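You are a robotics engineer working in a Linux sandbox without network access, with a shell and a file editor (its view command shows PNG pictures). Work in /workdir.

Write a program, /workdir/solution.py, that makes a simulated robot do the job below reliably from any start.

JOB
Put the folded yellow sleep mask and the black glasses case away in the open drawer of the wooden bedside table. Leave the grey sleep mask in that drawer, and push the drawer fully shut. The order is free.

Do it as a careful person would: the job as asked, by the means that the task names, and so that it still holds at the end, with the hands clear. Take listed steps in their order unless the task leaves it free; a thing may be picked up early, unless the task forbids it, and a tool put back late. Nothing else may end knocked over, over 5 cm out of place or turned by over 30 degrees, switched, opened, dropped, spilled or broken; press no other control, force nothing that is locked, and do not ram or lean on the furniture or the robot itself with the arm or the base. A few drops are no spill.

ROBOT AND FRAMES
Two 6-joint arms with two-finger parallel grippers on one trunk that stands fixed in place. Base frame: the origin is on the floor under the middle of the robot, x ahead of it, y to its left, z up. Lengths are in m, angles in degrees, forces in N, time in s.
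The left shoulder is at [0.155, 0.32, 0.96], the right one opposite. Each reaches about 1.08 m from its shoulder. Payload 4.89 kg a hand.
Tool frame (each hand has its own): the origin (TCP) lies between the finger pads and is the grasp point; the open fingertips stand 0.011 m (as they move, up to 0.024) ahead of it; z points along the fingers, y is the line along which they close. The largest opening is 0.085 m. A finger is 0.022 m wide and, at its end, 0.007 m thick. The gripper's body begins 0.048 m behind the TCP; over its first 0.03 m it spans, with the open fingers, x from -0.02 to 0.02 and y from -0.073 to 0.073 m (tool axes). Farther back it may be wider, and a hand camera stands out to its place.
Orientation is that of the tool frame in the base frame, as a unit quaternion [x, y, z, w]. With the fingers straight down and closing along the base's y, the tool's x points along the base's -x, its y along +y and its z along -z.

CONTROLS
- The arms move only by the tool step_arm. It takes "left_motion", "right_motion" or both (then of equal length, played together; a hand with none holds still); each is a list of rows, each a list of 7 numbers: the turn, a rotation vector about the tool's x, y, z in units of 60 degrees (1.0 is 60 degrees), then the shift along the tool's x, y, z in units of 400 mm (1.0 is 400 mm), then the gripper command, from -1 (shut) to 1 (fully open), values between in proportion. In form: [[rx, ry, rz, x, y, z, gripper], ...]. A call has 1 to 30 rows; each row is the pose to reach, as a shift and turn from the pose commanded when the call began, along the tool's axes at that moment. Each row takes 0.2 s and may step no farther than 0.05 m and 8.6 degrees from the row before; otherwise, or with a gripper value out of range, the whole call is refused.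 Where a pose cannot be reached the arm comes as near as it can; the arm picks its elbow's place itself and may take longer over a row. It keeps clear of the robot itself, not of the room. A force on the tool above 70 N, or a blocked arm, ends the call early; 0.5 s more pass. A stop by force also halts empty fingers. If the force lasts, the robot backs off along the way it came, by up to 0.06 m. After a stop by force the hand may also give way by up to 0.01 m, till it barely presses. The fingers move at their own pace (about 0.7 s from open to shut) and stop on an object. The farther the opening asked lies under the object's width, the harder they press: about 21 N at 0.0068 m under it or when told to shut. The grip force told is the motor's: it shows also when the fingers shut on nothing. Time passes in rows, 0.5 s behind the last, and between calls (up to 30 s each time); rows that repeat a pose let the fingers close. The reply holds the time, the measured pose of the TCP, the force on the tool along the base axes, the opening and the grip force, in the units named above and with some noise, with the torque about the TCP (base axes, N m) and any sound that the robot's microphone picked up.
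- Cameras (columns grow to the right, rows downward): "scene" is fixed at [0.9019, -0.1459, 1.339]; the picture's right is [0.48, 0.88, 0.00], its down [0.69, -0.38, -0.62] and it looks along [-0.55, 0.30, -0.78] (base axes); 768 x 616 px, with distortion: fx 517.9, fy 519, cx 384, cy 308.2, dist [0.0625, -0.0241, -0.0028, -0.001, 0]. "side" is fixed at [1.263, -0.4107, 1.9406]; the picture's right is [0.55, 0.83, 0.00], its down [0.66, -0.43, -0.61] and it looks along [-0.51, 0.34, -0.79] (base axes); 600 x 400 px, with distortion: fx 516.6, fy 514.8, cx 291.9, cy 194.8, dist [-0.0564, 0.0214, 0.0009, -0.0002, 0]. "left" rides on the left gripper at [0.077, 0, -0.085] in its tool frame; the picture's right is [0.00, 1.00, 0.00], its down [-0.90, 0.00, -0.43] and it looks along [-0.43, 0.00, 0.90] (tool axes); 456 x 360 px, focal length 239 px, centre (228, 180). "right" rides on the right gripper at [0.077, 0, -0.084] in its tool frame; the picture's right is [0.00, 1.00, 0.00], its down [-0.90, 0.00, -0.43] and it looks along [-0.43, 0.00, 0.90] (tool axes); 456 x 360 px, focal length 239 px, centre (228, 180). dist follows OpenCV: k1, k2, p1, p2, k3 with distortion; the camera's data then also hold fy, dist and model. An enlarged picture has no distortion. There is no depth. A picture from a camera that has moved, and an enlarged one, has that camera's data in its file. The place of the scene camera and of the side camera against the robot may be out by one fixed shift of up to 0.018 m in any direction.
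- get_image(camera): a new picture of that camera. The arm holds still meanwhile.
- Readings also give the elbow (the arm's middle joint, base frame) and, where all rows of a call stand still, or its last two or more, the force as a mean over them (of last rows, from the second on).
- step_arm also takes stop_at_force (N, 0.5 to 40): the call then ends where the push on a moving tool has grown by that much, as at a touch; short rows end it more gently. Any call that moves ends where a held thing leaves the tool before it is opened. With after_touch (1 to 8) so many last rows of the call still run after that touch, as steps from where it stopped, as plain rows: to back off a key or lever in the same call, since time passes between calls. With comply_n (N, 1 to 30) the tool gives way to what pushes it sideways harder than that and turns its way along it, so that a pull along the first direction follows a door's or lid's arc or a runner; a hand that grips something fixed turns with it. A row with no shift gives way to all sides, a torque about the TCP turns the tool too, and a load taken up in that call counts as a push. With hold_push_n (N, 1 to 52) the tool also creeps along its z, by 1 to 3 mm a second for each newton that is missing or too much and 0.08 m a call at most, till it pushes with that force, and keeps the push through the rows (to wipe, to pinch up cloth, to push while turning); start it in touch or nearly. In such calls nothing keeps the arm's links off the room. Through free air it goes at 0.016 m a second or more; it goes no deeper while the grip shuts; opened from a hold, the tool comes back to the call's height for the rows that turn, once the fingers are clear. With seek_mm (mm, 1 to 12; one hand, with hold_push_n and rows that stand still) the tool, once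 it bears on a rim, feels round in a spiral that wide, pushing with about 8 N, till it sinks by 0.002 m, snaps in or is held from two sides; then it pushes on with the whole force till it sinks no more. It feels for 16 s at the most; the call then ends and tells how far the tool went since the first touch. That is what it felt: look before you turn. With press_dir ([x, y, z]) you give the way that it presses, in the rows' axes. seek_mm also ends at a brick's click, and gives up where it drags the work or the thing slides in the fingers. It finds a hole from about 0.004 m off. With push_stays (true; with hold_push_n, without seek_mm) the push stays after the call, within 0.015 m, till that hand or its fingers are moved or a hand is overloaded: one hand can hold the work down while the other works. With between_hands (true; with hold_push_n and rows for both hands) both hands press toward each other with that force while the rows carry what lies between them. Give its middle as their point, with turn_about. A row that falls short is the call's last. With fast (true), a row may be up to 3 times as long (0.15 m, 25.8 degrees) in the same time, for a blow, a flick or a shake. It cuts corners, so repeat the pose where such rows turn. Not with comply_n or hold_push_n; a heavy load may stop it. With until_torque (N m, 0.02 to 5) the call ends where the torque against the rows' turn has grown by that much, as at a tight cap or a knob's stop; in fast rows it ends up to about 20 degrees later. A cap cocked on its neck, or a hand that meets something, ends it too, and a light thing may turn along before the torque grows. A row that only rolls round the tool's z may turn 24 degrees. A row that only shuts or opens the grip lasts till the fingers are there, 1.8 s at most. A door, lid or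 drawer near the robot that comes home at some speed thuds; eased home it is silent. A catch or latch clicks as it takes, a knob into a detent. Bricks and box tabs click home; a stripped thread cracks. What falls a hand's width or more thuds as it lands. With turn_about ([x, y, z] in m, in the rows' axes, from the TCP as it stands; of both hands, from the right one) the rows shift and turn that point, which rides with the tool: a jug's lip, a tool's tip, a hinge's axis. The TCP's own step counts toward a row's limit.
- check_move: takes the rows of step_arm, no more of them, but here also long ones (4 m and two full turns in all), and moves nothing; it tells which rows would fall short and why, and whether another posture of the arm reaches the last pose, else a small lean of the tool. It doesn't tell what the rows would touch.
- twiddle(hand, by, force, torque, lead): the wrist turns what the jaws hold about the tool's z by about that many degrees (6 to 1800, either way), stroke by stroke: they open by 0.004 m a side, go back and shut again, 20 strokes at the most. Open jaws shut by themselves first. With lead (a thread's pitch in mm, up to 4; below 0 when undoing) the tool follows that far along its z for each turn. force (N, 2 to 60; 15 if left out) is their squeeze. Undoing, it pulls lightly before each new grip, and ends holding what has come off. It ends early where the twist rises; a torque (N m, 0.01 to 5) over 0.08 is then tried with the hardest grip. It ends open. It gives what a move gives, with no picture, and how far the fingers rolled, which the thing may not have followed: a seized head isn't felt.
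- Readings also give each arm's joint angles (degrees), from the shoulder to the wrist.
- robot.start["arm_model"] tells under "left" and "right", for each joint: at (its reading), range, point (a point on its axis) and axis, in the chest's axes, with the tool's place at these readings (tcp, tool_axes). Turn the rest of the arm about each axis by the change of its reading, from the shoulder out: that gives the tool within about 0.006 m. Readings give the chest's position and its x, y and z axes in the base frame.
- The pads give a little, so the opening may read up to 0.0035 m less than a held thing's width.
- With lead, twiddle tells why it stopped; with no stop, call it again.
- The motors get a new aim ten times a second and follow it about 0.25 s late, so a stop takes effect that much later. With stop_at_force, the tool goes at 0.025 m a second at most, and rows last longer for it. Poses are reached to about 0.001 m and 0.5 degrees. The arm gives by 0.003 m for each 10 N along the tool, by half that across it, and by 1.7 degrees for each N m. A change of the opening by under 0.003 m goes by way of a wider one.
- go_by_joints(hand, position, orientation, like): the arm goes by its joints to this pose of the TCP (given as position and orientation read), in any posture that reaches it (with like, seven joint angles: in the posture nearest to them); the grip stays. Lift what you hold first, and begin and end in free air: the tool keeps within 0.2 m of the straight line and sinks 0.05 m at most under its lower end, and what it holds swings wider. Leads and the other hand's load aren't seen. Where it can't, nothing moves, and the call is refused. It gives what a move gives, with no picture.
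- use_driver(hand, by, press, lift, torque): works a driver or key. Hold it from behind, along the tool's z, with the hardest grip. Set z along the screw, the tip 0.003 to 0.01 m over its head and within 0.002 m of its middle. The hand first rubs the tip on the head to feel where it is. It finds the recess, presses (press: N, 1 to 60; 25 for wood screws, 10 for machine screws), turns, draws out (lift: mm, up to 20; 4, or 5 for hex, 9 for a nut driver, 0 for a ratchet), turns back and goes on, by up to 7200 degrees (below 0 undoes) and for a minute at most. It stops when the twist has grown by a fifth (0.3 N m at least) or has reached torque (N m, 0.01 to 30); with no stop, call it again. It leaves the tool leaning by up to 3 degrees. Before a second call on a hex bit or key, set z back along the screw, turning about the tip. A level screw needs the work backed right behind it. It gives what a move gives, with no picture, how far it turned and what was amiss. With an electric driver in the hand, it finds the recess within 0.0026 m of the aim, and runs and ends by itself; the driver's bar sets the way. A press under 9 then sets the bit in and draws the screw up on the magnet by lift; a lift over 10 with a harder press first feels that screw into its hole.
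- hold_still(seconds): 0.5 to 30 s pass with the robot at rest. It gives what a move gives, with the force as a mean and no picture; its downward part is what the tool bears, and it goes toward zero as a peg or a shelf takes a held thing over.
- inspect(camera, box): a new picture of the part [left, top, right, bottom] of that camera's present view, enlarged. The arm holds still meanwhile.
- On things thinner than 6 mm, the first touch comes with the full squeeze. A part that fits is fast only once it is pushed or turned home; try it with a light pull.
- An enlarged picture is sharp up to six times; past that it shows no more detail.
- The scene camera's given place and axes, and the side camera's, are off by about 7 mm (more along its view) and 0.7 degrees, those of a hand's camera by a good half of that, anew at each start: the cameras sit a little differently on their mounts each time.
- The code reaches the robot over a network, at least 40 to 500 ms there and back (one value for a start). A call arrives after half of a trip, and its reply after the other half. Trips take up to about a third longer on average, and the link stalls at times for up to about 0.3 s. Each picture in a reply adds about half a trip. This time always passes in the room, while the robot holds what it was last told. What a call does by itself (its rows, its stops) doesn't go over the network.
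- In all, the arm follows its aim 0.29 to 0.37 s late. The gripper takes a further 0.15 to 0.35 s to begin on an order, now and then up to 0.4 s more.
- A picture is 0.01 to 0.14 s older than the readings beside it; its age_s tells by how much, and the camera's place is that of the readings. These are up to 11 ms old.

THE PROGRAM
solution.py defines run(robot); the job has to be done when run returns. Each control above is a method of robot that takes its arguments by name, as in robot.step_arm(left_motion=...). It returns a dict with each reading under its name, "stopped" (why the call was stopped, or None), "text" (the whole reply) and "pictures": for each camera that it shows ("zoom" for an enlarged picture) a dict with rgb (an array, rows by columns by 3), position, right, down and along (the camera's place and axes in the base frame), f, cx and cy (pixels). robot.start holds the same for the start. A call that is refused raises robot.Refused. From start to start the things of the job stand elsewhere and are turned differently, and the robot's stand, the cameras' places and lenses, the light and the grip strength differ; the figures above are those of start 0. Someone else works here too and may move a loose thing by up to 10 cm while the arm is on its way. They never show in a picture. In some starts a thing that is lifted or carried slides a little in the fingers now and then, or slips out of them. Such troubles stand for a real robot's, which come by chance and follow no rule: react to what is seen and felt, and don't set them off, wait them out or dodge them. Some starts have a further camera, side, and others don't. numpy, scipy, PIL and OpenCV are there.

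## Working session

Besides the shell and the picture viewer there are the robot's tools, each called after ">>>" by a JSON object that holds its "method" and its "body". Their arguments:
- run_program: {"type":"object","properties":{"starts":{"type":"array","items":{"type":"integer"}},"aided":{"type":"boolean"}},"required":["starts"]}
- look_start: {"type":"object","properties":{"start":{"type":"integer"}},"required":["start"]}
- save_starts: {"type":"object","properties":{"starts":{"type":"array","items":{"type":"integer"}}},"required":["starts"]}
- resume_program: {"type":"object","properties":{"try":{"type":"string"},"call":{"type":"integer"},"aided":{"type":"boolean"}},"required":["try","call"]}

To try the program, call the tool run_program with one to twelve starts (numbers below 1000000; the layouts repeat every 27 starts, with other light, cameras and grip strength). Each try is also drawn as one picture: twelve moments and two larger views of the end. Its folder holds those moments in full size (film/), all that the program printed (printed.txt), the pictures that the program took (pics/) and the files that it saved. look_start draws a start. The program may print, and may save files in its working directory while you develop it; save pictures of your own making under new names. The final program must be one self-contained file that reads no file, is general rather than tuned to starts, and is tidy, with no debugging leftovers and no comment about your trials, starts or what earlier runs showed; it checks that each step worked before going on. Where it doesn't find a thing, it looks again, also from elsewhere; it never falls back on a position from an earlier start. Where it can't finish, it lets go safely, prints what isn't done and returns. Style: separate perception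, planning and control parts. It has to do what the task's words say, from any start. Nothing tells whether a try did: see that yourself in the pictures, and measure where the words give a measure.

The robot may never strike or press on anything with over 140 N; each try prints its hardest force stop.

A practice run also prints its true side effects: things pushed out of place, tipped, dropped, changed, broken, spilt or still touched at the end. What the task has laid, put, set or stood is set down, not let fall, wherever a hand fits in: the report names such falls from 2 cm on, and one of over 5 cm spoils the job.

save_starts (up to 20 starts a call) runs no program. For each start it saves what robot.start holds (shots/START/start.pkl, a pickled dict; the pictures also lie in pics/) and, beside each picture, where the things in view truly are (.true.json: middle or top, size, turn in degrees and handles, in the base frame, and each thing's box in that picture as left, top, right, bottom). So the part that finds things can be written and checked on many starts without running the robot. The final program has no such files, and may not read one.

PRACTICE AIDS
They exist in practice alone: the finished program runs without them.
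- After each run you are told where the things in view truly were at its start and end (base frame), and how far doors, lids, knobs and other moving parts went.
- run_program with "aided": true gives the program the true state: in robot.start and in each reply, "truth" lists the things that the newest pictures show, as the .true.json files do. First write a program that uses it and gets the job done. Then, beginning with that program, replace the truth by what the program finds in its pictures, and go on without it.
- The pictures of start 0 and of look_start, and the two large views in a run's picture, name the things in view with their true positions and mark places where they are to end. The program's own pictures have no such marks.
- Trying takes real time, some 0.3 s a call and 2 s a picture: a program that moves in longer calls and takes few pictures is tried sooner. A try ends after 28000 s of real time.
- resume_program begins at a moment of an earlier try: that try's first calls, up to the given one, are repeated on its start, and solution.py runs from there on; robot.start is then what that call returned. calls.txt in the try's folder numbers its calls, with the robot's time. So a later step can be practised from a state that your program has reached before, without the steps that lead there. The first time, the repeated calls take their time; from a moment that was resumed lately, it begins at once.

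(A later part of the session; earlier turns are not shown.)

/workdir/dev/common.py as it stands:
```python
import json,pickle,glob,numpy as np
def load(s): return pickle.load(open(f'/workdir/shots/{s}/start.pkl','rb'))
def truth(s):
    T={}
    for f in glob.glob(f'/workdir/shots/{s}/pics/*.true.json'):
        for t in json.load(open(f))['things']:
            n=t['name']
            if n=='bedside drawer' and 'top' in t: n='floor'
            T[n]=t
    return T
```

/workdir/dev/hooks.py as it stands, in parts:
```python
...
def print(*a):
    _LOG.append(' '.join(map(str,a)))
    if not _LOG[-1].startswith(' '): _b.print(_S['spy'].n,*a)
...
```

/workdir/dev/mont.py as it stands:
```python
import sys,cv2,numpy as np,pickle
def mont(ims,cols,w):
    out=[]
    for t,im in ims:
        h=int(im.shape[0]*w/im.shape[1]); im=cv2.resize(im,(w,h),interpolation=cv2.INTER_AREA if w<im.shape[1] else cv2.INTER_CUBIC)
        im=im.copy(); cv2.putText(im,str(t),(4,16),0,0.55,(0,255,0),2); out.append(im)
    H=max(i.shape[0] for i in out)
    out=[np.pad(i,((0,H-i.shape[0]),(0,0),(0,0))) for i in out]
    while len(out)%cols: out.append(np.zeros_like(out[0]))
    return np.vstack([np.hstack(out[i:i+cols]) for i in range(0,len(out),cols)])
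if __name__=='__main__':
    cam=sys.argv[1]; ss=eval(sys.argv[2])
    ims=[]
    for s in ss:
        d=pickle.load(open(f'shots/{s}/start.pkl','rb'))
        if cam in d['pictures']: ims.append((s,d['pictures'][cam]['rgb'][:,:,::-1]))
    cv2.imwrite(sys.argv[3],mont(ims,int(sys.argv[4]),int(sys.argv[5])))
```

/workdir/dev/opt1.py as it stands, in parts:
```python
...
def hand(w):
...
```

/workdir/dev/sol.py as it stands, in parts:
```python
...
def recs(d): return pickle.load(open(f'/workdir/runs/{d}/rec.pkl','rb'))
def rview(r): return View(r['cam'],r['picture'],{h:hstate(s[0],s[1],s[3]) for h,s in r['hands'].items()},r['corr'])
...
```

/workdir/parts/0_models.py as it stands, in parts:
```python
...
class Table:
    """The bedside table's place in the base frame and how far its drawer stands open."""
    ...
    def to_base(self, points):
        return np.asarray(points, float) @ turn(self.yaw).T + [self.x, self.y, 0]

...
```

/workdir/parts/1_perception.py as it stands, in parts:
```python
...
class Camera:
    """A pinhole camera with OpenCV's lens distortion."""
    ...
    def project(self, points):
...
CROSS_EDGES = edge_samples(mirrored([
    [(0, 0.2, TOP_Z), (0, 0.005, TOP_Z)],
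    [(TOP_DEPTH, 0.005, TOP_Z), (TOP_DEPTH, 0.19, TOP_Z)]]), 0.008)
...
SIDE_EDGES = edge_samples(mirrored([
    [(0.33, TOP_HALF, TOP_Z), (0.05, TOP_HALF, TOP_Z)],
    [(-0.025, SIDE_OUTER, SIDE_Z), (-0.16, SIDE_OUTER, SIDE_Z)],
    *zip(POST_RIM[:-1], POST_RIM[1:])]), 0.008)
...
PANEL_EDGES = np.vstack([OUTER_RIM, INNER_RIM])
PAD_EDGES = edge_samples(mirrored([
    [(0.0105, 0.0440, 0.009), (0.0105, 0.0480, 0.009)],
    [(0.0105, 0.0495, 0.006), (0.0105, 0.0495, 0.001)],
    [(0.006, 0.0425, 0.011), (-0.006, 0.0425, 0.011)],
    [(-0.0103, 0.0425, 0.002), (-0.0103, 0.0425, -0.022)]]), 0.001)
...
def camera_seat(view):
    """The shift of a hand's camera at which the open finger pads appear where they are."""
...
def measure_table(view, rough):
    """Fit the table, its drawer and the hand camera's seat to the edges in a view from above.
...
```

```bash
cd /workdir; cat parts/3_control.py | head -420
```

```text
# ======================================================================================
# Control
# ======================================================================================

class Setback(Exception):
    """A step did not work; it is worth another try."""


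class Arm:
    """One arm with its gripper."""

    def __init__(self, robot, hand):
        self.robot, self.hand = robot, hand
        self._read(robot.start)
        self.aim = FULL_OPEN            # the opening that is asked for
        self.load = None                # what it holds
        self.taken_at = None            # the pose in which it took that
        self.correction = np.zeros(6)   # of its camera's seat

    def _read(self, reply):
        position = np.array(reply[f"{self.hand}_position"])
        axes = Rotation.from_quat(reply[f"{self.hand}_orientation"]).as_matrix()
        self.pose = np.r_[position, tool_angles(axes)]
        self.opening = np.clip(reply[f"{self.hand}_grip_width"], 0, FULL_OPEN)
        self.state = HandState(position, axes, self.pose, self.opening)
        self.feels_load = self.opening > 0.003 and reply[f"{self.hand}_grip_force"] > 0.5

    def _step(self, motions, openings, **options):
        """Play rows; returns why they were stopped, if they were."""
        grips = np.broadcast_to(2 * np.array(openings) / FULL_OPEN - 1, len(motions))
        options[f"{self.hand}_motion"] = np.c_[motions, grips].tolist()
        try:
            reply = self.robot.step_arm(**options)
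        except self.robot.Refused as refusal:
            raise Setback(f"a move of the {self.hand} arm was refused: {refusal}") from refusal
        self._read(reply)
        if self.load and not self.feels_load and "left the tool" in (reply["stopped"] or ""):
            name, self.load = self.load.thing.name, None
            raise Setback(f"the {name} slipped out of the fingers")
        return reply["stopped"]

    def check_load(self):
        if not self.feels_load:
            raise Setback(f"the {self.load.thing.name} is not felt in the fingers")

    def move(self, goals, step=0.04, stop_at=None):
        """Go through the poses in straight lines; returns whether a touch ended the move."""
        path = interpolate(self.hand, self.pose, goals, step)
        path = np.vstack([path, path[-1], path[-1]])
        position, axes = self.state.position, self.state.axes
        options = {"stop_at_force": stop_at} if stop_at else {}
        for part in np.array_split(path, (len(path) - 1) // 22 + 1):
            turns = tool_axes(part[:, 3:])
            rows = np.c_[Rotation.from_matrix(axes.T @ turns).as_rotvec(degrees=True) / 60,
                         (part[:, :3] - position) @ axes / 0.4]
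            stopped = self._step(rows, self.aim, **options)
            if stopped and stop_at:
                return True
            if stopped:
                raise Setback(f"the {self.hand} arm was stopped: {stopped}")
            position, axes = part[-1, :3], turns[-1]
        miss, length = self.pose - path[-1], np.linalg.norm(np.diff(path[:, :3], axis=0), axis=1).sum()
        if np.linalg.norm(miss[:3]) > 0.008 + 0.01 * length or abs(wrap(miss[3:])).max() > 4:
            raise Setback(f"the {self.hand} arm fell short of its aim")
        return False

    def set_opening(self, opening, step=FULL_OPEN):
        """Open or shut the fingers, by about `step` in each row."""
        rows = max(1, int(abs(opening - self.opening) / step))
        openings = np.r_[np.linspace(self.opening, opening, rows + 1)[1:], [opening] * 3]
        self.aim = opening
        self._step(np.zeros((len(openings), 6)), openings)

    def open_fully(self):
        """The fingers ignore very small orders, so from nearly open they first draw in a little."""
        if self.aim == FULL_OPEN and self.opening > FULL_OPEN - 0.001:
            return
        if self.opening > FULL_OPEN - 0.004:
            self.set_opening(FULL_OPEN - 0.01)
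        self.set_opening(FULL_OPEN)

    def pinch(self):
        """Draw the fingers together while their tips bear lightly on cloth.

        The call is cut short whenever a tip loses touch for a moment; it then goes on from there.
        """
        self.aim, start = PINCH_OPENING, self.state.position
        for _ in range(10):
            openings = np.r_[[self.opening] * 2, self.opening:self.aim:-0.0042, [self.aim] * 5]
            x, y, _ = (start - self.state.position) @ self.state.axes / 0.4
            if not self._step([[0, 0, 0, x, y, 0]] * len(openings), openings, hold_push_n=4):
                return


class Job:
    """Carries out the steps and checks each of them."""

    PATIENCE = 12       # how many setbacks it takes to give up
    MOST_STEPS = 40

    def __init__(self, robot):
        self.robot = robot
        self.arms = {hand: Arm(robot, hand) for hand in HANDS}
        self.working = None         # the arm for which the other has made way
        self.table = None
        self.contents = {}          # name: (thing, spot) of what was last seen in the drawer
        self.drawer_seen_by = None  # the arm whose look into the drawer still holds
        self.shut = False
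        self.setbacks = 0

    @property
    def planner(self):
        poses = {hand: arm.pose for hand, arm in self.arms.items()}
        return Planner(self.table, poses, self.contents)

    # ---- Looking -----------------------------------------------------------------------

    def view(self, camera):
        picture = self.robot.get_image(camera=camera)["pictures"][camera]
        correction = self.arms[camera].correction if camera in HANDS else np.zeros(6)
        states = {hand: arm.state for hand, arm in self.arms.items()}
        return View(camera, picture, states, correction)

    def all_views(self):
        return [self.view(camera) for camera in self.robot.start["pictures"]]

    def survey(self):
        """Find the table; if it is not plain to see, draw the hands up and back for a new look."""
        table, score = find_table(self.all_views())
        if score > 0.6:
            self.table = table
            return
        for hand, arm in self.arms.items():
            inward = ARM_BASE[hand][:2] - arm.pose[:2]
            inward *= max(0, 1 - 0.4 / np.linalg.norm(inward)) / 2
            arm.move([at_height(arm.pose + [*inward, 0, 0, 0, 0], min(arm.pose[2] + 0.1, 0.9))])
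        raise Setback("the bedside table was not found")

    def look_from(self, arm, eye, sights):
        pose = self.planner.lookout(arm.hand, np.array(eye), np.array(sights))
        if pose is None:
            return None
        self.travel(arm, pose)
        arm.open_fully()
        return self.view(arm.hand)

    def look_into_drawer(self, arm):
        """Measure the table and note what lies in the drawer."""
        self.take_turn(arm)
        rim = [(u, side * v, z) for side in (1, -1) for u, v, z in (
            (self.table.front - PANEL_THICK, PANEL_HALF, PANEL_Z), (0, POST_V, TOP_Z))]
        for behind, v, z in ((0.18, 0, 0.78), (0.2, -0.04, 0.85), (0.2, 0.04, 0.85), (0.15, 0, 0.9)):
            view = self.look_from(arm, (min(self.table.front + behind, 0), v, z), rim)
            fit = view and measure_table(view, self.table)
            if fit:
                break
        else:
            raise Setback("the drawer could not be measured")
        self.table, arm.correction = fit
        view.camera = Camera(view.picture, arm.correction)
        self.contents = drawer_contents(view, self.table)
        self.drawer_seen_by = arm

    def search(self, thing):
        """Where the thing lies, or None if it turns out to be in the drawer."""
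        def best_in(views):
            # From afar, the dark gap beside the bed can pass for the case.
            matches = [(*find_thing(thing, view, self.table, area), view)
                       for view, area in product(views, (TABLE_TOP, BED))
                       if view.hand or thing is not CASE or area is not BED]
            sure = [(score + 0.3 * bool(view.hand), spot) for score, spot, view in matches
                    if score > SURE]
            return max(sure)[1] if sure else None

        spot = best_in(self.all_views())
        if spot:
            return spot
        for arm in sorted(self.arms.values(), key=lambda arm: arm is not self.working):
            self.look_into_drawer(arm)
            if thing.name in self.contents:
                return None
            for u, v in ((0.18, 0), (-0.3, -0.42), (0.0, -0.45), (-0.55, -0.5)):
                view = self.look_from(arm, (u, v, 0.85), [(u + side, v, BED_Z) for side in (-0.15, 0.15)])
                spot = view and best_in([view])
                if spot:
                    return spot
        raise Setback(f"the {thing.name} was not found")

    def look_again(self, arm, thing, spot):
        """The thing's spot as this hand's camera sees it now."""
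        view = self.view(arm.hand)
        score, seen = find_thing(thing, view, self.table, around(spot, 0.12))
        if score < SURE - 0.1:
            raise Setback(f"the {thing.name} is not where it was")
        if thing is not CASE:
            seen = measure_strap(view, self.table, seen)
            return seen._replace(yaw=spot.yaw + wrap(seen.yaw - spot.yaw))
        if seen.z != BED_Z:
            seen = measure_case(view, self.table, seen)
        seen = seen._replace(yaw=spot.yaw + wrap(seen.yaw - spot.yaw, 180))
        return seen._replace(aside=0.005 * loop_side(view, self.table, seen) or spot.aside)

    # ---- Moving ------------------------------------------------------------------------

    def travel(self, arm, goal):
        lowest, step = (CARRY_Z, 0.025) if arm.load else (TRAVEL_Z, 0.04)
        waypoints = self.planner.route(arm.hand, goal, lowest)
        if waypoints is None:
            raise Setback(f"there is no free way for the {arm.hand} arm")
        arm.move(waypoints, step)

    def take_turn(self, arm):
        """Have the other arm make way for this one."""
        if arm is self.working:
            return
        other = self.arms[HANDS[1 - HANDS.index(arm.hand)]]
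        eyes = [picture["position"] for name, picture in self.robot.start["pictures"].items()
                if name not in HANDS]
        rest = self.planner.rest(other.hand, eyes)
        if rest is None:
            raise Setback(f"the {other.hand} arm cannot make way")
        self.travel(other, rest)
        self.working = arm

    def rise(self, arm):
        if arm.pose[2] < TOP_Z and arm.move([at_height(arm.pose, TOP_Z + 0.02)], 0.005, stop_at=12):
            raise Setback(f"the {arm.hand} hand caught on something while rising")
        arm.move([at_height(arm.pose, max(arm.pose[2], TRAVEL_Z))], 0.03)

    # ---- Putting things away -----------------------------------------------------------

    def line_up(self, arm, thing, spot):
        """Bring the open hand down around the thing, following it if it is moved meanwhile."""
        gaps = []
        for _ in range(12):
            if not gaps:
                grasp = self.planner.grasp(thing, spot, [arm.hand])
                if grasp is None:
                    raise Setback(f"the {thing.name} is out of the {arm.hand} hand's reach")
                grip, gaps = grasp[1], [0.09, 0.04, 0]
            pose = self.planner.grasp_pose(thing, spot, grip)
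            gap, seated = gaps.pop(0), True
            if gap > 0.05:
                self.travel(arm, drawn_back(pose, gap))
            elif gap:
                arm.move([drawn_back(pose, gap)], 0.02)
            elif thing is CASE:
                arm.move([drawn_back(pose, 0.04)])
                seated = not arm.move([pose], 0.003, stop_at=4)
            else:
                arm.move([drawn_back(pose, 0.04), drawn_back(pose, 0.016)], 0.01)
                seated = arm.move([drawn_back(pose, -0.014)], 0.002, stop_at=3)
                seated = seated and arm.pose[2] < pose[2] + 0.01
            before, spot = spot, self.look_again(arm, thing, spot)
            allowed = 0.03 if gap > 0.05 else 0.008
            if (not seated or np.hypot(spot.u - before.u, spot.v - before.v) > allowed
                    or abs(spot.yaw - before.yaw) > 12):
                arm.move([drawn_back(arm.pose, 0.09 - gap)], 0.02)
                gaps = []
            elif not gaps:
                return grip
        raise Setback(f"the hand could not be lined up with the {thing.name}")

    def take_hold(self, arm, thing, grip):
        if thing is CASE:
            arm.set_opening(0.05, 0.005)
            arm.set_opening(0)
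        else:
            arm.pinch()
        if abs(arm.opening - (CASE_WIDTH if thing is CASE else PINCH_OPENING)) > 0.012:
            raise Setback(f"the fingers did not get a proper hold of the {thing.name}")
        arm.load, arm.taken_at = as_load(thing, grip.flip), arm.pose

    def bring_nearer(self, arm):
        """Shift a thing that could only be reached at a slant to where the hand can be upright."""
        goal = self.planner.nearer_pose(arm.hand, arm.pose)
        arm.move([raised(arm.pose, 0.01), raised(goal, 0.01)], 0.01)
        arm.check_load()
        arm.move([goal], 0.002, stop_at=3)
        arm.load = None
        arm.set_opening(FULL_OPEN, 0.005)
        arm.move([drawn_back(arm.pose, 0.09)], 0.01)

    def lower(self, arm, pose):
        """Ease the load down; returns whether it came to rest at about the pose's height.

        A load that hangs askew in the fingers touches early and is then pressed level.
        """
        askew = arm.move([raised(pose, 0.012)], 0.005, stop_at=4)
        if arm.pose[2] < pose[2] + 0.05:
            arm.move([raised(pose, -0.004)], 0.0015, stop_at=10 if askew else 3)
        return arm.pose[2] < pose[2] + 0.022

    def let_go(self, arm):
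        """Open the fingers around the load and lift the hand straight up."""
        release, arm.load = HANDLING[arm.load.thing.name].release, None
        arm.set_opening(release, 0.008)
        self.rise(arm)

    def put_in(self, arm):
        """Carry the load over the drawer, set it down inside and let go."""
        self.drawer_seen_by = None
        arm.move([at_height(arm.pose, max(CARRY_Z, arm.pose[2] + 0.035))], 0.01)
        arm.check_load()
        place = self.planner.best_place(arm.hand, arm.load)
        if place is None:
            raise Setback(f"the drawer has no room for the {arm.load.thing.name}")
        _, pose = place
        self.travel(arm, at_height(pose, CARRY_Z))
        arm.check_load()
        if not self.lower(arm, pose):
            raise Setback(f"the {arm.load.thing.name} met something on its way into the drawer")
        self.let_go(arm)

    def stow(self, thing):
        spot = self.search(thing)
        if spot is None:
            return
        grasp = self.planner.grasp(thing, spot, HANDS)
        if grasp is None:
            raise Setback(f"the {thing.name} is out of reach")
        arm = self.arms[grasp[0]]
        if self.drawer_seen_by is not arm:
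            self.look_into_drawer(arm)
        grip = self.line_up(arm, thing, spot)
        self.take_hold(arm, thing, grip)
        if thing is CASE and grip != Grip(grip.flip):
            self.bring_nearer(arm)
            return
        self.put_in(arm)
        self.look_into_drawer(arm)
        if thing.name not in self.contents:
            raise Setback(f"the {thing.name} is not seen in the drawer")

    # ---- Working the drawer ------------------------------------------------------------

    def reach_for_front(self, way, end):
        """Bring shut fingers down beside the drawer's front; returns the arm and their v."""
        plan = self.planner.stroke(way, end)
        if plan is None:
            raise Setback("no hand can reach the drawer's front")
        arm, v = self.arms[plan[0]], plan[1]
        if self.drawer_seen_by is not arm and self.table.slide > AJAR:
            self.look_into_drawer(arm)
        self.take_turn(arm)
        start = self.planner.front_pose(way, v, self.table.slide, 0.02)
        arm.set_opening(0)
        self.travel(arm, raised(start, 0.05))
        self.drawer_seen_by = None
        if arm.move([start], 0.005, stop_at=5):
            raise Setback("the fingers met something at the drawer's front")
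        return arm, v

    def open_wider(self):
        arm, v = self.reach_for_front(PULL, WIDE_OPEN)
        arm.move([self.planner.front_pose(PULL, v, WIDE_OPEN)], 0.003, stop_at=12)
        self.back_off(arm, PULL)
        self.table = self.table.with_slide(WIDE_OPEN)
        self.look_into_drawer(arm)
        if self.table.slide < WIDE_OPEN - 0.01:
            raise Setback("the drawer did not come out")

    def shut_drawer(self):
        arm, v = self.reach_for_front(PUSH, 0)
        planner = self.planner
        path = [planner.front_pose(PUSH, v, s) for s in np.linspace(self.table.slide, 0.012, 8)]
        blocked = (arm.move(path, 0.005, stop_at=20)
                   or arm.move([planner.front_pose(PUSH, v, -0.012)], 0.0006, stop_at=10))
        slide = planner.slide_at(PUSH, arm.pose)
        self.table, self.shut = self.table.with_slide(max(slide, 0)), blocked and slide < 0.006
        self.back_off(arm, PUSH)
        if not self.shut:
            raise Setback("the drawer did not go fully shut")

    def back_off(self, arm, way):
        away = arm.pose - way * np.r_[0.03 * turn(self.table.yaw)[:, 0], 0, 0, 0]
        arm.move([away, at_height(away, TRAVEL_Z)], 0.02)

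    # ---- The job as a whole ------------------------------------------------------------

    def missing(self):
        return [thing for thing in (CASE, YELLOW_MASK) if thing.name not in self.contents]

    def next_step(self):
        missing = self.missing()
        if self.table is None:
            self.survey()
        elif self.working and not self.drawer_seen_by and self.table.slide > AJAR:
            self.look_into_drawer(self.working)
        elif not missing:
            self.shut_drawer()
        elif self.table.slide < WIDE_OPEN - 0.01:
            self.open_wider()
        else:       # if one thing keeps giving trouble, the other gets its turn
            self.stow(missing[self.setbacks // 5 % len(missing)])

    def put_back(self, arm):
        """Set the load down where it was taken or, if that has failed, on what is right under it."""
        origin, arm.taken_at = arm.taken_at, None
        if origin is None:
            arm.move([at_height(arm.pose, DRAWER_Z + arm.load.height)], 0.004, stop_at=4)
        else:
            self.rise(arm)
            self.travel(arm, raised(origin, 0.05))
            self.lower(arm, origin)
        self.let_go(arm)

    def recover(self):
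        """Bring the working hand, empty and open, to a free height."""
        arm = self.working
        if arm is None:
            return
        if arm.load:
            self.put_back(arm)
        if arm.pose[2] > TOP_Z:
            arm.set_opening(FULL_OPEN, 0.01)
        self.rise(arm)

    def carry_out(self):
```

```bash
cd /workdir; sed -n 418,460p parts/3_control.py; cat dev/hooks.py; cat dev/exp.sh; dev/build.sh
```

```text
        self.rise(arm)

    def carry_out(self):
        upset = False
        for _ in range(self.MOST_STEPS):
            try:
                if upset:
                    self.recover()
                    upset = False
                if self.shut or self.setbacks >= self.PATIENCE:
                    return
                self.next_step()
            except Setback as setback:
                print(f"Setback: {setback}.")
                self.setbacks, upset = self.setbacks + 1, True


def run(robot):
    job = Job(robot)
    job.carry_out()
    for thing in job.missing():
        print(f"Not done: the {thing.name} is not in the drawer.")
    if GREY_MASK.name not in job.contents:
        print(f"Not checked: the {GREY_MASK.name} was not seen in the drawer.")
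    if not job.shut:
        print("Not done: the drawer is not shut.")


# ---- development only: log and record ----
import pickle as _pk, time as _tm
_REC=[]; _S={}; _LOG=[]
import builtins as _b
def print(*a):
    _LOG.append(' '.join(map(str,a)))
    if not _LOG[-1].startswith(' '): _b.print(_S['spy'].n,*a)
class _Spy:
    def __init__(s,r): s._r=r; s.start=r.start; s.Refused=r.Refused; s.truth=r.start.get('truth'); s.n=0
    def __getattr__(s,k):
        f=getattr(s._r,k)
        def g(**kw):
            r=f(**kw); s.n+=1
            if k=='step_arm':
                h='left' if 'left_motion' in kw else 'right'; s.g=r[h+'_grip_force']; T=_S['job'].table; p=np.array(r[h+'_position'])
                print('   [%d] %.1f %s n=%d %s T=%s w=%.4f g=%.1f F=%s %s %s'%(s.n,r['time'],h[0],len(kw[h+'_motion']),{a[:4]:b for a,b in kw.items() if 'motion' not in a} or '',np.round(T.from_base(p) if T else p,4).tolist(),r[h+'_grip_width'],r[h+'_grip_force'],r[h+'_contact_force'],(r['stopped'] or '').replace('the force on the tool changed by as much as was asked','touch')[:200 if 'left the' in (r['stopped'] or '') else 50],[l for l in r['text'].split('\n') if 'heard' in l] or ''))
            if k=='get_image': s.truth=r.get('truth')
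            return r
        return g
def _tt(name,T):
    for t in _S['spy'].truth or []:
        if t['name']==name:
            p=T.from_base(t['centre']); return 'TRUE %s yaw %s tilt %s z %s'%(np.round(p,4).tolist(),'yaw' in t and round(wrap(t['yaw']-T.yaw),1),t.get('tilt'),t.get('foot_top_z',t.get('top_z')))
    return ''
_view=Job.view
def _v(self,camera):
    v=_view(self,camera); T=self.table
    _REC.append(dict(cam=camera,picture=v.picture,hands={h:tuple(a.state) for h,a in self.arms.items()},corr=self.arms[camera].correction if camera in HANDS else np.zeros(6),table=T and (T.x,T.y,T.yaw,T.slide),truth=_S['spy'].truth,caller=__import__('sys')._getframe(1).f_code.co_name,n=_S['spy'].n,load=camera in HANDS and self.arms[camera].load and self.arms[camera].load.thing.name))
    if _REC[-1]['load']:
        a=self.arms[camera]; t=[t for t in _S['spy'].truth or [] if t['name']==_REC[-1]['load']]
        print('  in hand',len(_REC)-1,t and (np.round((t[0]['centre']-a.pose[:3])@a.state.axes*1e3,1).tolist(),'yaw' in t[0] and round(wrap(t[0]['yaw']-a.pose[3],180),1),t[0].get('tilt')))
    return v
Job.view=_v
_ft=find_thing
def find_thing(thing,view,table,area,known=()):
    sc,sp=_ft(thing,view,table,area,known)
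    if sc>0.35: print('  find',len(_REC)-1,thing.name,'%.2f'%sc,sp and np.round(sp,4).tolist(),_tt(thing.name,table))
    return sc,sp
_mc=measure_case
def measure_case(*a):
    r=_mc(*a); print('  measure_case',np.round(r,4).tolist()); return r
_ls=loop_side
def loop_side(*a):
    r=_ls(*a); print('  loop',r); return r
_mt=measure_table
def measure_table(view,rough):
    r=_mt(view,rough); tr=[(t['top'],t['yaw']) for t in _S['spy'].truth or [] if t['name']=='bedside drawer' and 'top' in t]
    print('  measure_table',len(_REC)-1,r and (np.round([r[0].x,r[0].y,r[0].yaw,r[0].slide],4).tolist(),np.round(r[1]*1e3,1).tolist(),tr and ('err',np.round((r[0].from_base(tr[0][0])[:2]+[r[0].slide-0.186,0])*1e3,1).tolist())))
    return r
_fT=find_table
def find_table(v):
    r=_fT(v); print('  find_table',round(r[0].x,3),round(r[0].y,3),r[0].yaw,'%.2f'%r[1]); return r
_ji=Job.__init__
def _j(self,robot): _S['job']=self; self.table=None; _ji(self,robot)
Job.__init__=_j
_run=run
def run(robot):
    _S['spy']=_Spy(robot); _REC.clear(); _LOG.clear(); t0=_tm.process_time()
    try: _run(_S['spy'])
    finally:
        _pk.dump(_REC,open('rec.pkl','wb')); open('log.txt','w').write('\n'.join(_LOG)+'\n'); _b.print('sounds',[l.split()[0]+l[l.index('heard')+6:-2] for l in _LOG if 'heard' in l]); print('cpu %.0f s'%(_tm.process_time()-t0))
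_cl=Arm.check_load
def _c(self):
    _S['job'].view(self.hand); _cl(self)
Arm.check_load=_c
_lg=Job.let_go
def _l(self,arm):
    self.view(arm.hand); _lg(self,arm)
Job.let_go=_l
#!/bin/bash
# build with an experiment file appended (overrides _run)
cd /workdir; cat parts/[0-9]_*.py dev/hooks.py "$1" > solution.py; python3 -m py_compile solution.py
1495 solution.py
```

>>> {"method": "run_program", "body": {"starts": [35,40,48,42,51,60], "aided": true}}

```text
start 35: the program ran to its end; ended at 312 s after 87 calls; force stops 0; side effects: none; picture: runs/041_start35/film.png
truly, at the start (base frame, m): yellow sleep mask middle [0.506, -0.24, 0.498]; bedside drawer top [0.476, 0.258, 0.307], turned -45.0 degrees; glasses case middle [0.559, 0.472, 0.493], turned 71.0 degrees; bedside drawer middle [0.458, 0.24, 0.338], slid to 0.198 (shut 0.0, open 0.27); grey sleep mask middle [0.359, 0.247, 0.315]
truly, at the end (base frame, m): yellow sleep mask middle [0.635, 0.407, 0.315]; glasses case middle [0.633, 0.286, 0.327], turned -171.0 degrees; bedside drawer middle [0.598, 0.38, 0.338], slid to 0.0 (shut 0.0, open 0.27); grey sleep mask middle [0.499, 0.387, 0.315]
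truly, parts that move: bedside drawer slides from 0 (shut) to 270 (open) mm: 198 at the start, -0 to 263.5 on the way, 0 at the end
sounds []
87 cpu 95 s

start 40: the program ran to its end; ended at 307 s after 93 calls; force stops 0; side effects: none; picture: runs/041_start40/film.png
truly, at the start (base frame, m): yellow sleep mask middle [0.506, -0.24, 0.498]; bedside drawer top [0.476, 0.259, 0.307], turned -45.0 degrees; glasses case middle [0.53, 0.55, 0.493], turned -16.0 degrees; bedside drawer middle [0.458, 0.24, 0.338], slid to 0.198 (shut 0.0, open 0.27); grey sleep mask middle [0.359, 0.247, 0.315]
truly, at the end (base frame, m): yellow sleep mask middle [0.611, 0.396, 0.317]; glasses case middle [0.632, 0.283, 0.327], turned -170.0 degrees; bedside drawer middle [0.598, 0.38, 0.338], slid to 0.0 (shut 0.0, open 0.27); grey sleep mask middle [0.499, 0.387, 0.314]
truly, parts that move: bedside drawer slides from 0 (shut) to 270 (open) mm: 198 at the start, -0 to 263.6 on the way, 0 at the end
sounds []
93 cpu 96 s

start 48: the program ran to its end; ended at 317 s after 103 calls; force stops 0; side effects: none; picture: runs/041_start48/film.png
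truly, at the start (base frame, m): yellow sleep mask middle [0.438, -0.877, 0.498]; bedside drawer top [0.769, -0.504, 0.307], turned -90.0 degrees; glasses case middle [0.949, -0.482, 0.493], turned 49.0 degrees; bedside drawer middle [0.744, -0.504, 0.338], slid to 0.198 (shut 0.0, open 0.27)
truly, at the end (base frame, m): yellow sleep mask middle [0.977, -0.514, 0.315]; glasses case middle [0.902, -0.58, 0.327], turned -55.0 degrees; bedside drawer middle [0.942, -0.504, 0.338], slid to 0.0 (shut 0.0, open 0.27); grey sleep mask middle [0.876, -0.429, 0.315]
truly, parts that move: bedside drawer slides from 0 (shut) to 270 (open) mm: 198 at the start, -0 to 262 on the way, 0 at the end
sounds []
103 cpu 85 s

start 42: the program ran to its end; ended at 311 s after 88 calls; force stops 0; side effects: none; picture: runs/041_start42/film.png
truly, at the start (base frame, m): yellow sleep mask middle [0.506, -0.311, 0.498]; bedside drawer top [0.476, 0.188, 0.307], turned -45.0 degrees; glasses case middle [0.534, 0.291, 0.493], turned 76.0 degrees; bedside drawer middle [0.458, 0.17, 0.338], slid to 0.198 (shut 0.0, open 0.27)
truly, at the end (base frame, m): yellow sleep mask middle [0.643, 0.325, 0.315]; glasses case middle [0.629, 0.214, 0.327], turned -172.0 degrees; bedside drawer middle [0.598, 0.31, 0.338], slid to 0.0 (shut 0.0, open 0.27); grey sleep mask middle [0.499, 0.316, 0.315]
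truly, parts that move: bedside drawer slides from 0 (shut) to 270 (open) mm: 198 at the start, -0 to 263.5 on the way, 0 at the end; lower mask drawer slides from 0 (shut) to 170 (open) mm: 0 at the start, 0 to 0 on the way, 0 at the end
sounds []
88 cpu 97 s

start 51: the program ran to its end; ended at 303 s after 90 calls; force stops 0; side effects: none; picture: runs/041_start51/film.png
truly, at the start (base frame, m): yellow sleep mask middle [0.506, -0.169, 0.498]; bedside drawer top [0.476, 0.329, 0.307], turned -45.0 degrees; glasses case middle [0.52, 0.412, 0.493], turned -11.0 degrees; bedside drawer middle [0.458, 0.311, 0.338], slid to 0.198 (shut 0.0, open 0.27)
truly, at the end (base frame, m): yellow sleep mask middle [0.642, 0.459, 0.315]; glasses case middle [0.631, 0.357, 0.327], turned -172.0 degrees; bedside drawer middle [0.598, 0.451, 0.338], slid to 0.0 (shut 0.0, open 0.27); grey sleep mask middle [0.499, 0.458, 0.315]
truly, parts that move: bedside drawer slides from 0 (shut) to 270 (open) mm: 198 at the start, -0 to 261.6 on the way, 0 at the end
sounds []
90 cpu 93 s

start 60: the program ran to its end; ended at 311 s after 103 calls; force stops 0; side effects: none; picture: runs/041_start60/film.png
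truly, at the start (base frame, m): yellow sleep mask middle [0.338, -0.277, 0.498]; bedside drawer top [0.67, 0.096, 0.307], turned -90.0 degrees; glasses case middle [0.882, -0.01, 0.493], turned -123.0 degrees; bedside drawer middle [0.644, 0.096, 0.338], slid to 0.198 (shut 0.0, open 0.27); grey sleep mask middle [0.578, 0.171, 0.315]
truly, at the end (base frame, m): yellow sleep mask middle [0.877, 0.086, 0.315]; glasses case middle [0.804, 0.015, 0.327], turned -36.0 degrees; bedside drawer middle [0.842, 0.096, 0.338], slid to -0.0 (shut 0.0, open 0.27); grey sleep mask middle [0.776, 0.171, 0.315]
truly, parts that move: bedside drawer slides from 0 (shut) to 270 (open) mm: 198 at the start, -0 to 260.2 on the way, -0 at the end
sounds []
103 cpu 92 s
```

```bash
cd /workdir; cut -c1-220 runs/041_start40/log.txt | sed -n '60,200p'
```

```text
   [51] 167.1 l n=10  T=[-0.118, -0.0003, 0.6873] w=0.0800 g=0.1 F=[0.1, 0.0, -0.5]  
   [52] 168.9 l n=4  T=[-0.118, -0.0003, 0.6873] w=0.0845 g=0.0 F=[0.0, -0.2, -0.3]  
  measure_table 18 ([0.4693, 0.2656, 45.2975, 0.2602], [-7.6, 10.4, 2.9, -1.1, -1.4, 0.2], ('err', [8.4, -9.7]))
  find 18 glasses case 0.85 [-0.1487, -0.094, 0.307, 144.0, 0.0] TRUE [-0.1363, -0.102, 0.327] yaw 144.7 tilt 1 z [0.306, 0.348]
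  find 18 grey sleep mask 0.96 [-0.1507, 0.076, 0.307, 182.0, 0.0] TRUE [-0.1566, 0.0664, 0.315] yaw False tilt None z 0.327
  find 18 glasses case 0.85 [-0.1487, -0.094, 0.307, 144.0, 0.0] TRUE [-0.1363, -0.102, 0.327] yaw 144.7 tilt 1 z [0.306, 0.348]
  measure_case [-0.1539, -0.0935, 0.307, 149.4681, 0.0]
  find 22 yellow sleep mask 0.78 [-0.33, -0.404, 0.49, 160.0, 0.0] TRUE [-0.3336, -0.3817, 0.498] yaw False tilt None z 0.51
  find 22 yellow sleep mask 0.79 [-0.318, -0.408, 0.49, 162.0, 0.0] TRUE [-0.3336, -0.3817, 0.498] yaw False tilt None z 0.51
   [58] 195.2 l n=16  T=[-0.3193, -0.4082, 0.5983] w=0.0845 g=0.0 F=[-0.5, -0.1, 0.5]  
  find 23 yellow sleep mask 0.81 [-0.324, -0.376, 0.49, 158.0, 0.0] TRUE [-0.3336, -0.3817, 0.498] yaw False tilt None z 0.51
   [60] 198.4 l n=3  T=[-0.3192, -0.4082, 0.5983] w=0.0845 g=0.1 F=[-0.1, 0.0, 1.0]  
   [61] 200.7 l n=5  T=[-0.3238, -0.377, 0.5948] w=0.0845 g=0.1 F=[0.2, -0.2, 1.1]  
  find 24 yellow sleep mask 0.84 [-0.324, -0.374, 0.49, 158.0, 0.0] TRUE [-0.3336, -0.3817, 0.498] yaw False tilt None z 0.51
   [63] 204.4 l n=5  T=[-0.3213, -0.3743, 0.5455] w=0.0845 g=0.1 F=[0.3, 0.2, 0.1]  
  find 25 yellow sleep mask 0.78 [-0.3225, -0.3752, 0.49, 158.0, 0.0] TRUE [-0.3336, -0.3817, 0.498] yaw False tilt None z 0.51
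   [65] 208.2 l n=6  T=[-0.3242, -0.3757, 0.5227] w=0.0845 g=0.0 F=[0.6, 0.2, -0.8]  
   [66] 211.1 l n=18 {'stop': 3} T=[-0.325, -0.3767, 0.5068] w=0.0853 g=0.5 F=[-0.7, 0.2, 2.4] stopped in row 11 (left hand): touch; the commande 
  find 26 yellow sleep mask 0.67 [-0.3229, -0.3763, 0.49, 158.0, 0.0] TRUE [-0.3336, -0.3817, 0.497] yaw False tilt None z 0.509
   [68] 219.5 l n=24 {'hold': 4} T=[-0.3252, -0.3779, 0.5196] w=0.0159 g=3.8 F=[0.4, -0.5, 4.5]  
   [69] 221.5 l n=6  T=[-0.3249, -0.3763, 0.5524] w=0.0160 g=2.5 F=[0.0, -0.6, 0.4]  
  in hand 27 ([-5.5, 2.0, 13.4], False, None)
   [71] 225.8 l n=14  T=[-0.1884, -0.1692, 0.5517] w=0.0160 g=1.6 F=[-1.3, 0.3, -0.7]  
   [72] 229.2 l n=13  T=[-0.0794, -0.0111, 0.5484] w=0.0160 g=1.8 F=[-0.4, -0.6, 0.4]  
  in hand 28 ([-3.8, 3.3, 15.4], False, None)
   [74] 234.4 l n=21 {'stop': 4} T=[-0.0802, -0.0091, 0.4455] w=0.0160 g=1.5 F=[-0.1, 0.6, -1.0]  
   [75] 239.4 l n=21 {'stop': 4} T=[-0.0803, -0.0076, 0.3514] w=0.0160 g=1.2 F=[1.4, 0.4, -0.3]  
   [76] 242.5 l n=14 {'stop': 3} T=[-0.0782, -0.0102, 0.3383] w=0.0160 g=1.4 F=[0.1, -0.6, 1.7] stopped in row 12 (left hand): touch; the commande 
  in hand 29 ([-3.6, 3.1, 13.3], False, None)
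   [78] 246.7 l n=9  T=[-0.0785, -0.0102, 0.3374] w=0.0705 g=0.0 F=[0.0, -0.3, 1.0]  
   [79] 250.9 l n=17 {'stop': 12} T=[-0.0791, -0.0103, 0.4207] w=0.0705 g=0.1 F=[-0.1, -0.1, -0.6]  
   [80] 255.1 l n=17 {'stop': 12} T=[-0.0789, -0.0109, 0.4929] w=0.0705 g=0.1 F=[1.0, 0.1, 0.2]  
   [81] 256.9 l n=5  T=[-0.0781, -0.0103, 0.5795] w=0.0705 g=0.1 F=[0.0, 0.7, 0.1]  
   [82] 261.9 l n=11  T=[-0.0184, 0.0025, 0.6728] w=0.0705 g=0.2 F=[0.4, 0.4, -0.2]  
   [83] 263.9 l n=4  T=[-0.0184, 0.0025, 0.6728] w=0.0852 g=0.1 F=[0.4, -0.7, -0.8]  
  measure_table 30 ([0.4823, 0.265, 45.3513, 0.2619], [-0.0, 0.3, -1.3, -1.6, 1.7, 1.8], ('err', [1.4, -0.0]))
  find 30 glasses case 0.85 [-0.1484, -0.092, 0.307, 144.0, 0.0] TRUE [-0.1451, -0.0922, 0.327] yaw 144.6 tilt 1 z [0.306, 0.348]
  find 30 yellow sleep mask 0.73 [-0.0924, 0.012, 0.307, 324.0, 0.0] TRUE [-0.0794, 0.0021, 0.317] yaw False tilt None z 0.334
  find 30 grey sleep mask 0.89 [-0.1524, 0.076, 0.307, 182.0, 0.0] TRUE [-0.1653, 0.0762, 0.314] yaw False tilt None z 0.327
  find 30 glasses case 0.85 [-0.1484, -0.092, 0.307, 144.0, 0.0] TRUE [-0.1451, -0.0922, 0.327] yaw 144.6 tilt 1 z [0.306, 0.348]
  find 30 yellow sleep mask 0.70 [-0.0924, 0.012, 0.307, 324.0, 0.0] TRUE [-0.0794, 0.0021, 0.317] yaw False tilt None z 0.334
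  measure_case [-0.1494, -0.0906, 0.307, 146.2246, 0.0]
  find 30 yellow sleep mask 0.68 [-0.0924, 0.012, 0.307, 324.0, 0.0] TRUE [-0.0794, 0.0021, 0.317] yaw False tilt None z 0.334
   [85] 275.3 l n=4  T=[-0.0271, 0.0122, 0.6728] w=0.0000 g=23.3 F=[0.5, 0.2, 1.0]  
   [86] 278.9 l n=14  T=[-0.2788, -0.0578, 0.4612] w=0.0000 g=23.6 F=[0.5, -0.7, 0.4]  
   [87] 282.3 l n=13 {'stop': 5} T=[-0.2832, -0.063, 0.4083] w=0.0000 g=23.8 F=[-0.8, 0.0, 0.1]  
   [88] 287.1 l n=20 {'stop': 20} T=[-0.1947, -0.0602, 0.4124] w=0.0000 g=24.1 F=[-2.0, -2.9, 0.5]  
   [89] 291.6 l n=19 {'stop': 20} T=[-0.1057, -0.0599, 0.4103] w=0.0000 g=33.3 F=[-3.3, -2.4, 0.6]  
   [90] 296.2 l n=19 {'stop': 20} T=[-0.0229, -0.0612, 0.4105] w=0.0000 g=32.5 F=[-2.9, -2.2, 0.6]  
   [91] 301.4 l n=22 {'stop': 10} T=[-0.0094, -0.0601, 0.4107] w=0.0000 g=33.1 F=[-2.8, -3.2, 0.2]  
   [92] 303.9 l n=22 {'stop': 10} T=[-0.0081, -0.0591, 0.411] w=0.0000 g=22.9 F=[-1.1, -0.2, -0.8] stopped in row 9 (left hand): touch; the commanded 
   [93] 307.3 l n=13  T=[-0.0378, -0.0597, 0.5799] w=0.0000 g=23.8 F=[-0.2, -0.4, 0.2]  
```

View /workdir/runs/041_start40/film.png

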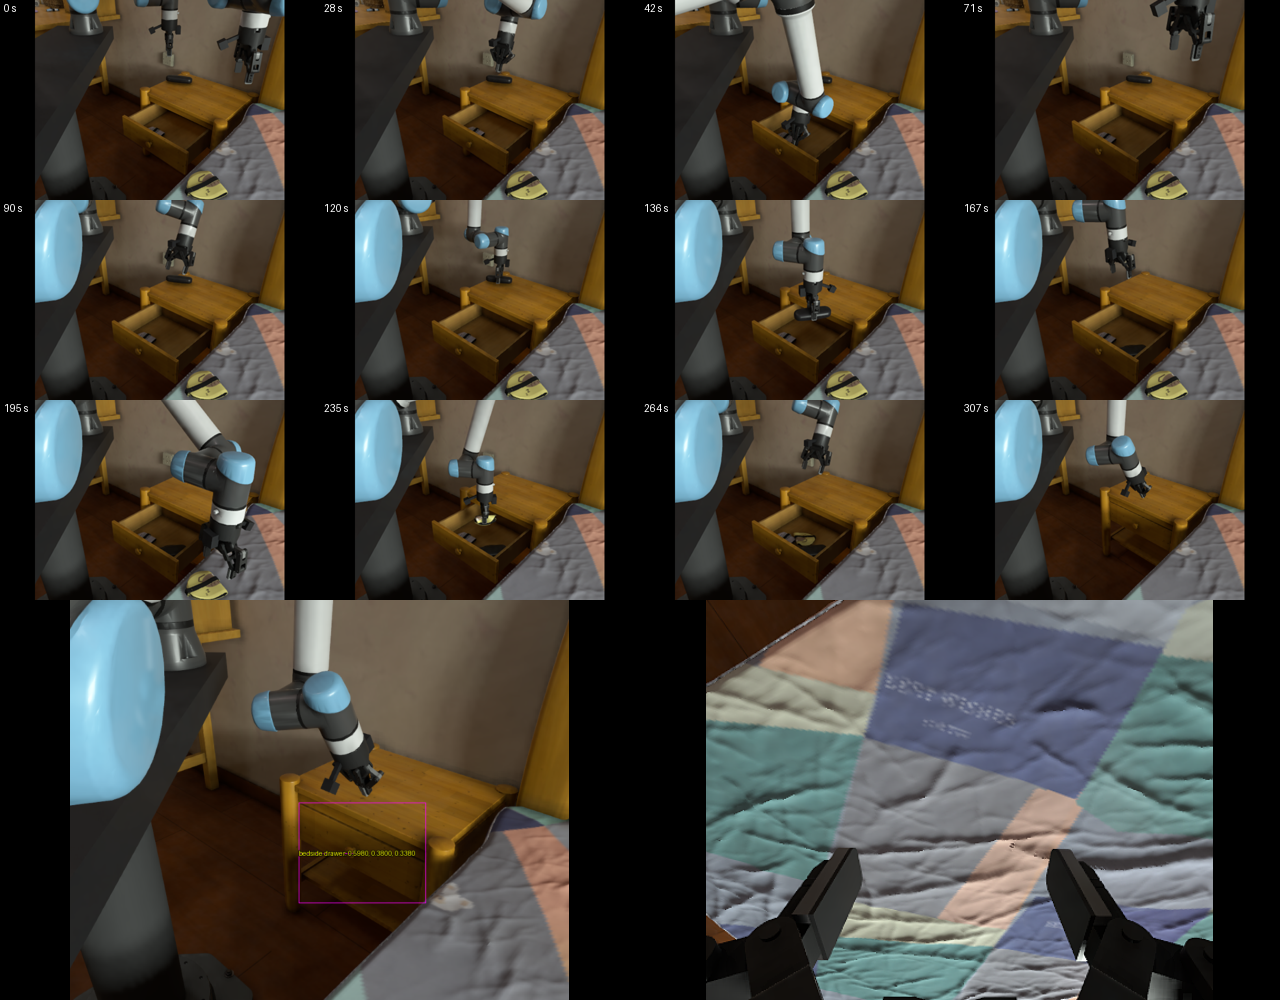

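```bash
cd /workdir; grep -h measure_table runs/041_*/log.txt | cut -c1-200; cat dev/t_slide.py; cat dev/sol.py; cat dev/t_mt.py
```

```text
  measure_table 4 ([0.4828, 0.2665, 45.3577, 0.1974], [1.8, 4.5, 4.2, -1.5, -0.8, 0.2], ('err', [0.6, -1.1]))
  measure_table 5 ([0.4811, 0.2654, 45.4286, 0.2604], [1.4, 4.8, 4.3, -1.6, -0.2, 0.7], ('err', [0.5, -1.1]))
  measure_table 10 ([0.4842, 0.2662, 45.491, 0.2617], [0.9, 3.2, 3.3, -0.9, 1.6, 2.7], ('err', [-0.9, 0.7]))
  measure_table 17 ([0.4867, 0.2701, 45.4579, 0.2683], [-2.0, 1.4, -6.9, -0.0, 0.2, 1.3], ('err', [1.1, -0.3]))
  measure_table 28 ([0.4842, 0.2663, 45.552, 0.2615], [0.7, 3.4, 3.1, -0.9, 1.8, 2.4], ('err', [-1.2, 0.7]))
  measure_table 4 ([0.4835, 0.2642, 44.7386, 0.1973], [2.5, -1.3, 1.2, -1.4, -0.2, -1.8], ('err', [2.3, 1.5]))
  measure_table 5 ([0.4813, 0.2622, 44.7527, 0.2603], [2.2, -1.2, 0.4, -1.0, -0.0, -1.5], ('err', [2.5, 0.5]))
  measure_table 10 ([0.4831, 0.2649, 45.3113, 0.2625], [-0.0, 0.2, -1.1, -1.4, 0.9, 1.4], ('err', [1.6, 0.5]))
  measure_table 18 ([0.4693, 0.2656, 45.2975, 0.2602], [-7.6, 10.4, 2.9, -1.1, -1.4, 0.2], ('err', [8.4, -9.7]))
  measure_table 30 ([0.4823, 0.265, 45.3513, 0.2619], [-0.0, 0.3, -1.3, -1.6, 1.7, 1.8], ('err', [1.4, -0.0]))
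  measure_table 4 ([0.4852, 0.1948, 44.9244, 0.1972], [-4.6, -3.6, -2.0, 0.2, 0.5, 1.2], ('err', [-0.0, 1.7]))
  measure_table 5 ([0.4851, 0.1944, 44.9291, 0.2615], [-4.6, -3.4, -2.0, 0.6, -0.1, 0.6], ('err', [-1.2, 1.1]))
  measure_table 10 ([0.4826, 0.1955, 44.9009, 0.2625], [-3.5, 0.9, -0.2, -0.8, -3.1, -2.1], ('err', [0.8, -1.5]))
  measure_table 17 ([0.4862, 0.1936, 44.9211, 0.2614], [-3.7, 0.8, -0.7, -0.6, -2.2, -1.8], ('err', [-1.5, 2.4]))
  measure_table 28 ([0.4822, 0.1955, 44.8093, 0.2623], [-3.7, 0.6, -0.2, -1.0, -2.8, -1.0], ('err', [0.8, -1.9]))
  measure_table 4 ([0.7818, -0.5055, -0.0789, 0.199], [0.3, 0.8, 7.4, -1.5, 0.6, -0.3], ('err', [0.2, 1.4]))
  measure_table 5 ([0.7802, -0.5055, -0.1918, 0.2611], [0.3, 0.9, 7.6, -1.3, 1.5, 1.0], ('err', [-0.1, 1.2]))
  measure_table 25 ([0.7814, -0.5062, -0.2828, 0.2625], [0.5, 1.0, 7.6, -1.3, -0.5, -0.3], ('err', [0.1, 1.8]))
  measure_table 36 ([0.7814, -0.5064, -0.2849, 0.2624], [0.6, 0.8, 7.5, -1.3, -0.4, -0.4], ('err', [-0.0, 2.0]))
  measure_table 4 ([0.4819, 0.3396, 45.2062, 0.1972], [1.0, -2.4, -0.3, -0.8, 2.5, 0.6], ('err', [-0.5, -3.3]))
  measure_table 5 ([0.4846, 0.3322, 45.1134, 0.2572], [1.4, -1.7, -1.2, 0.6, 3.7, 2.7], ('err', [-0.7, 4.0]))
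  measure_table 10 ([0.4828, 0.3374, 44.956, 0.2597], [-4.3, -1.5, -0.2, -0.2, -3.2, -2.1], ('err', [-0.7, -1.1]))
  measure_table 17 ([0.4866, 0.3342, 44.9306, 0.2601], [-4.7, -2.0, -0.5, 0.0, -1.2, -0.3], ('err', [-0.7, 3.8]))
  measure_table 28 ([0.4826, 0.3373, 44.8986, 0.26], [-4.1, -1.6, -0.6, -0.0, -2.7, -0.7], ('err', [-0.1, -1.4]))
  measure_table 4 ([0.6829, 0.0988, 0.1983, 0.1988], [0.2, -4.3, -6.6, 0.6, -1.9, -1.0], ('err', [-0.1, -2.7]))
  measure_table 5 ([0.6809, 0.0979, 0.1466, 0.2586], [0.2, -4.2, -6.5, 0.3, -2.9, -1.3], ('err', [-1.3, -1.7]))
  measure_table 10 ([0.6821, 0.0957, -0.2611, 0.2598], [1.2, 2.7, 0.5, -1.2, -1.4, -1.8], ('err', [-1.2, 0.0]))
  measure_table 25 ([0.6827, 0.0939, -0.5143, 0.2619], [1.1, 2.6, -0.1, -0.8, -0.1, -0.8], ('err', [0.1, 1.4]))
  measure_table 36 ([0.6818, 0.0956, -0.4024, 0.26], [1.1, 2.6, 0.5, -1.6, -1.5, -1.5], ('err', [-0.8, -0.1]))
from sol import *
from mont import mont
items=[]
for a in sys.argv[1:]:
    d,idx=a.split(':'); R=recs(d)
    for i in map(int,idx.split(',')):
        r=R[i]; v=rview(r); fit=measure_table(v,Table(*r['table'])); k=2
        im=cv2.resize(np.uint8(255*(v.picture['rgb'][...,::-1]/255)**0.7),None,fx=k,fy=k,interpolation=cv2.INTER_CUBIC)
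        if fit:
            T=fit[0]; cam=Camera(v.picture,fit[1]); E=np.vstack([CROSS_EDGES,SIDE_EDGES,PANEL_EDGES-[T.slide,0,0]])
            for p in cam.project(T.to_base(E[:,0])): cv2.circle(im,tuple(np.int32(p*k)),1,(0,0,255),-1)
        items.append((d+':%d %s'%(i,fit and round(fit[0].slide,3)),im))
cv2.imwrite('m1.png',mont(items,2,800))
import glob,sys
sys.path.insert(0,'/workdir/dev')
for _f in sorted(glob.glob('/workdir/parts/[0-9]_*.py')): exec(compile(open(_f).read(),_f,'exec'))
from common import load,truth
def hstate(p,R,w):
    return HandState(np.array(p),R,np.r_[p,tool_angles(R)],w)
def start_views(s,cams=('scene','side','left','right')):
    d=load(s); hands={h:hstate(d[h+'_position'],Rotation.from_quat(d[h+'_orientation']).as_matrix(),0.085) for h in HANDS}
    return [View(c,d['pictures'][c],hands) for c in cams]
def true_table(s):
    t=truth(s); f=t['floor']; d=t['bedside drawer']; yaw=round(np.degrees(np.arctan2(-d['axis'][1],-d['axis'][0])))
    o=np.r_[f['top'][:2],0]+0.012*turn(yaw)[:,0]; return Table(o[0],o[1],yaw,0.198)
import pickle
def recs(d): return pickle.load(open(f'/workdir/runs/{d}/rec.pkl','rb'))
def rview(r): return View(r['cam'],r['picture'],{h:hstate(s[0],s[1],s[3]) for h,s in r['hands'].items()},r['corr'])
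def rtruth(r,name): return next((t for t in r['truth'] or [] if t['name']==name),None)
from sol import *
import time,os
rng=np.random.default_rng(0)
src=open('/workdir/parts/1_perception.py').read().replace("    for agreeing, seen in zip(","    global DBG; DBG=' '.join('%d/%d'%(a.sum(),b.sum()) for a,b in zip(np.split(agrees, parts), np.split(in_sight, parts)))\n    for agreeing, seen in zip(")
exec(src)
for d in sorted(x for pat in sys.argv[1:] for x in glob.glob('/workdir/runs/'+pat)):
    if not os.path.exists(d+'/rec.pkl'): continue
    d=os.path.basename(d); s=int(d.split('start')[1]); T=true_table(s%27)
    for i,r in enumerate(recs(d)):
        if r['caller']!='look_from': continue
        v=rview(r); out=[]; t0=time.time()
        tr=rtruth(r,'bedside drawer')
        for k in range(2):
            e=[0,0,0] if k==0 else rng.choice([-1,1],3)*rng.uniform(.5,1,3)*[0.05,0.11,6]
            p=T.to_base([e[0],e[1],0]); f=measure_table(v,Table(p[0],p[1],T.yaw+e[2],0.2))
            if f is None: out.append('None '+DBG); continue
            t=f[0]; er=T.from_base([t.x,t.y,0])*1e3
            ef=(t.from_base(tr['top'])[:2]+[t.slide-0.186,0])*1e3 if tr and 'top' in tr else [np.nan]*2
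            out.append('%5.1f %5.1f %4.1f'%(er[0],er[1],t.yaw-T.yaw)+(' front %5.1f %s'%(ef[0],DBG) if k==0 else ''))
        print(d,i,r['cam'][0],' | '.join(out),'%.1fs'%((time.time()-t0)/2),flush=True)
```

```bash
cd /workdir/dev; cat > t_seat.py <<'E'
from sol import *
from mont import mont
items=[]
for a in sys.argv[1:]:
    d,idx=a.split(':'); R=recs(d)
    for i in map(int,idx.split(',')):
        r=R[i]; v=rview(r); fit=measure_table(v,Table(*r['table'])); k=4
        print(np.round(np.array(camera_seat(v))*1e3,1), v.hand.opening)
        im=cv2.resize(np.uint8(255*(v.picture['rgb'][...,::-1]/255)**0.6),None,fx=k,fy=k,interpolation=cv2.INTER_CUBIC)
        if fit:
            T=fit[0]; cam=Camera(v.picture,fit[1]); E=np.vstack([CROSS_EDGES,SIDE_EDGES,PANEL_EDGES-[T.slide,0,0]])
            for p in cam.project(T.to_base(E[:,0])): cv2.circle(im,tuple(np.int32(p*k)),1,(0,0,255),-1)
            for p in cam.project(PAD_EDGES[:,0]@v.hand.axes.T+v.hand.position): cv2.circle(im,tuple(np.int32(p*k)),1,(0,255,0),-1)
        items.append((d+':%d %s'%(i,fit and round(fit[0].slide,3)),im))
cv2.imwrite('m1.png',mont(items,2,900))
E
python3 t_seat.py 041_start40:10,18
```

```text
[-0.   0.6 -1.5] 0.085
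[-7.8 10.8  3. ] 0.0845
```

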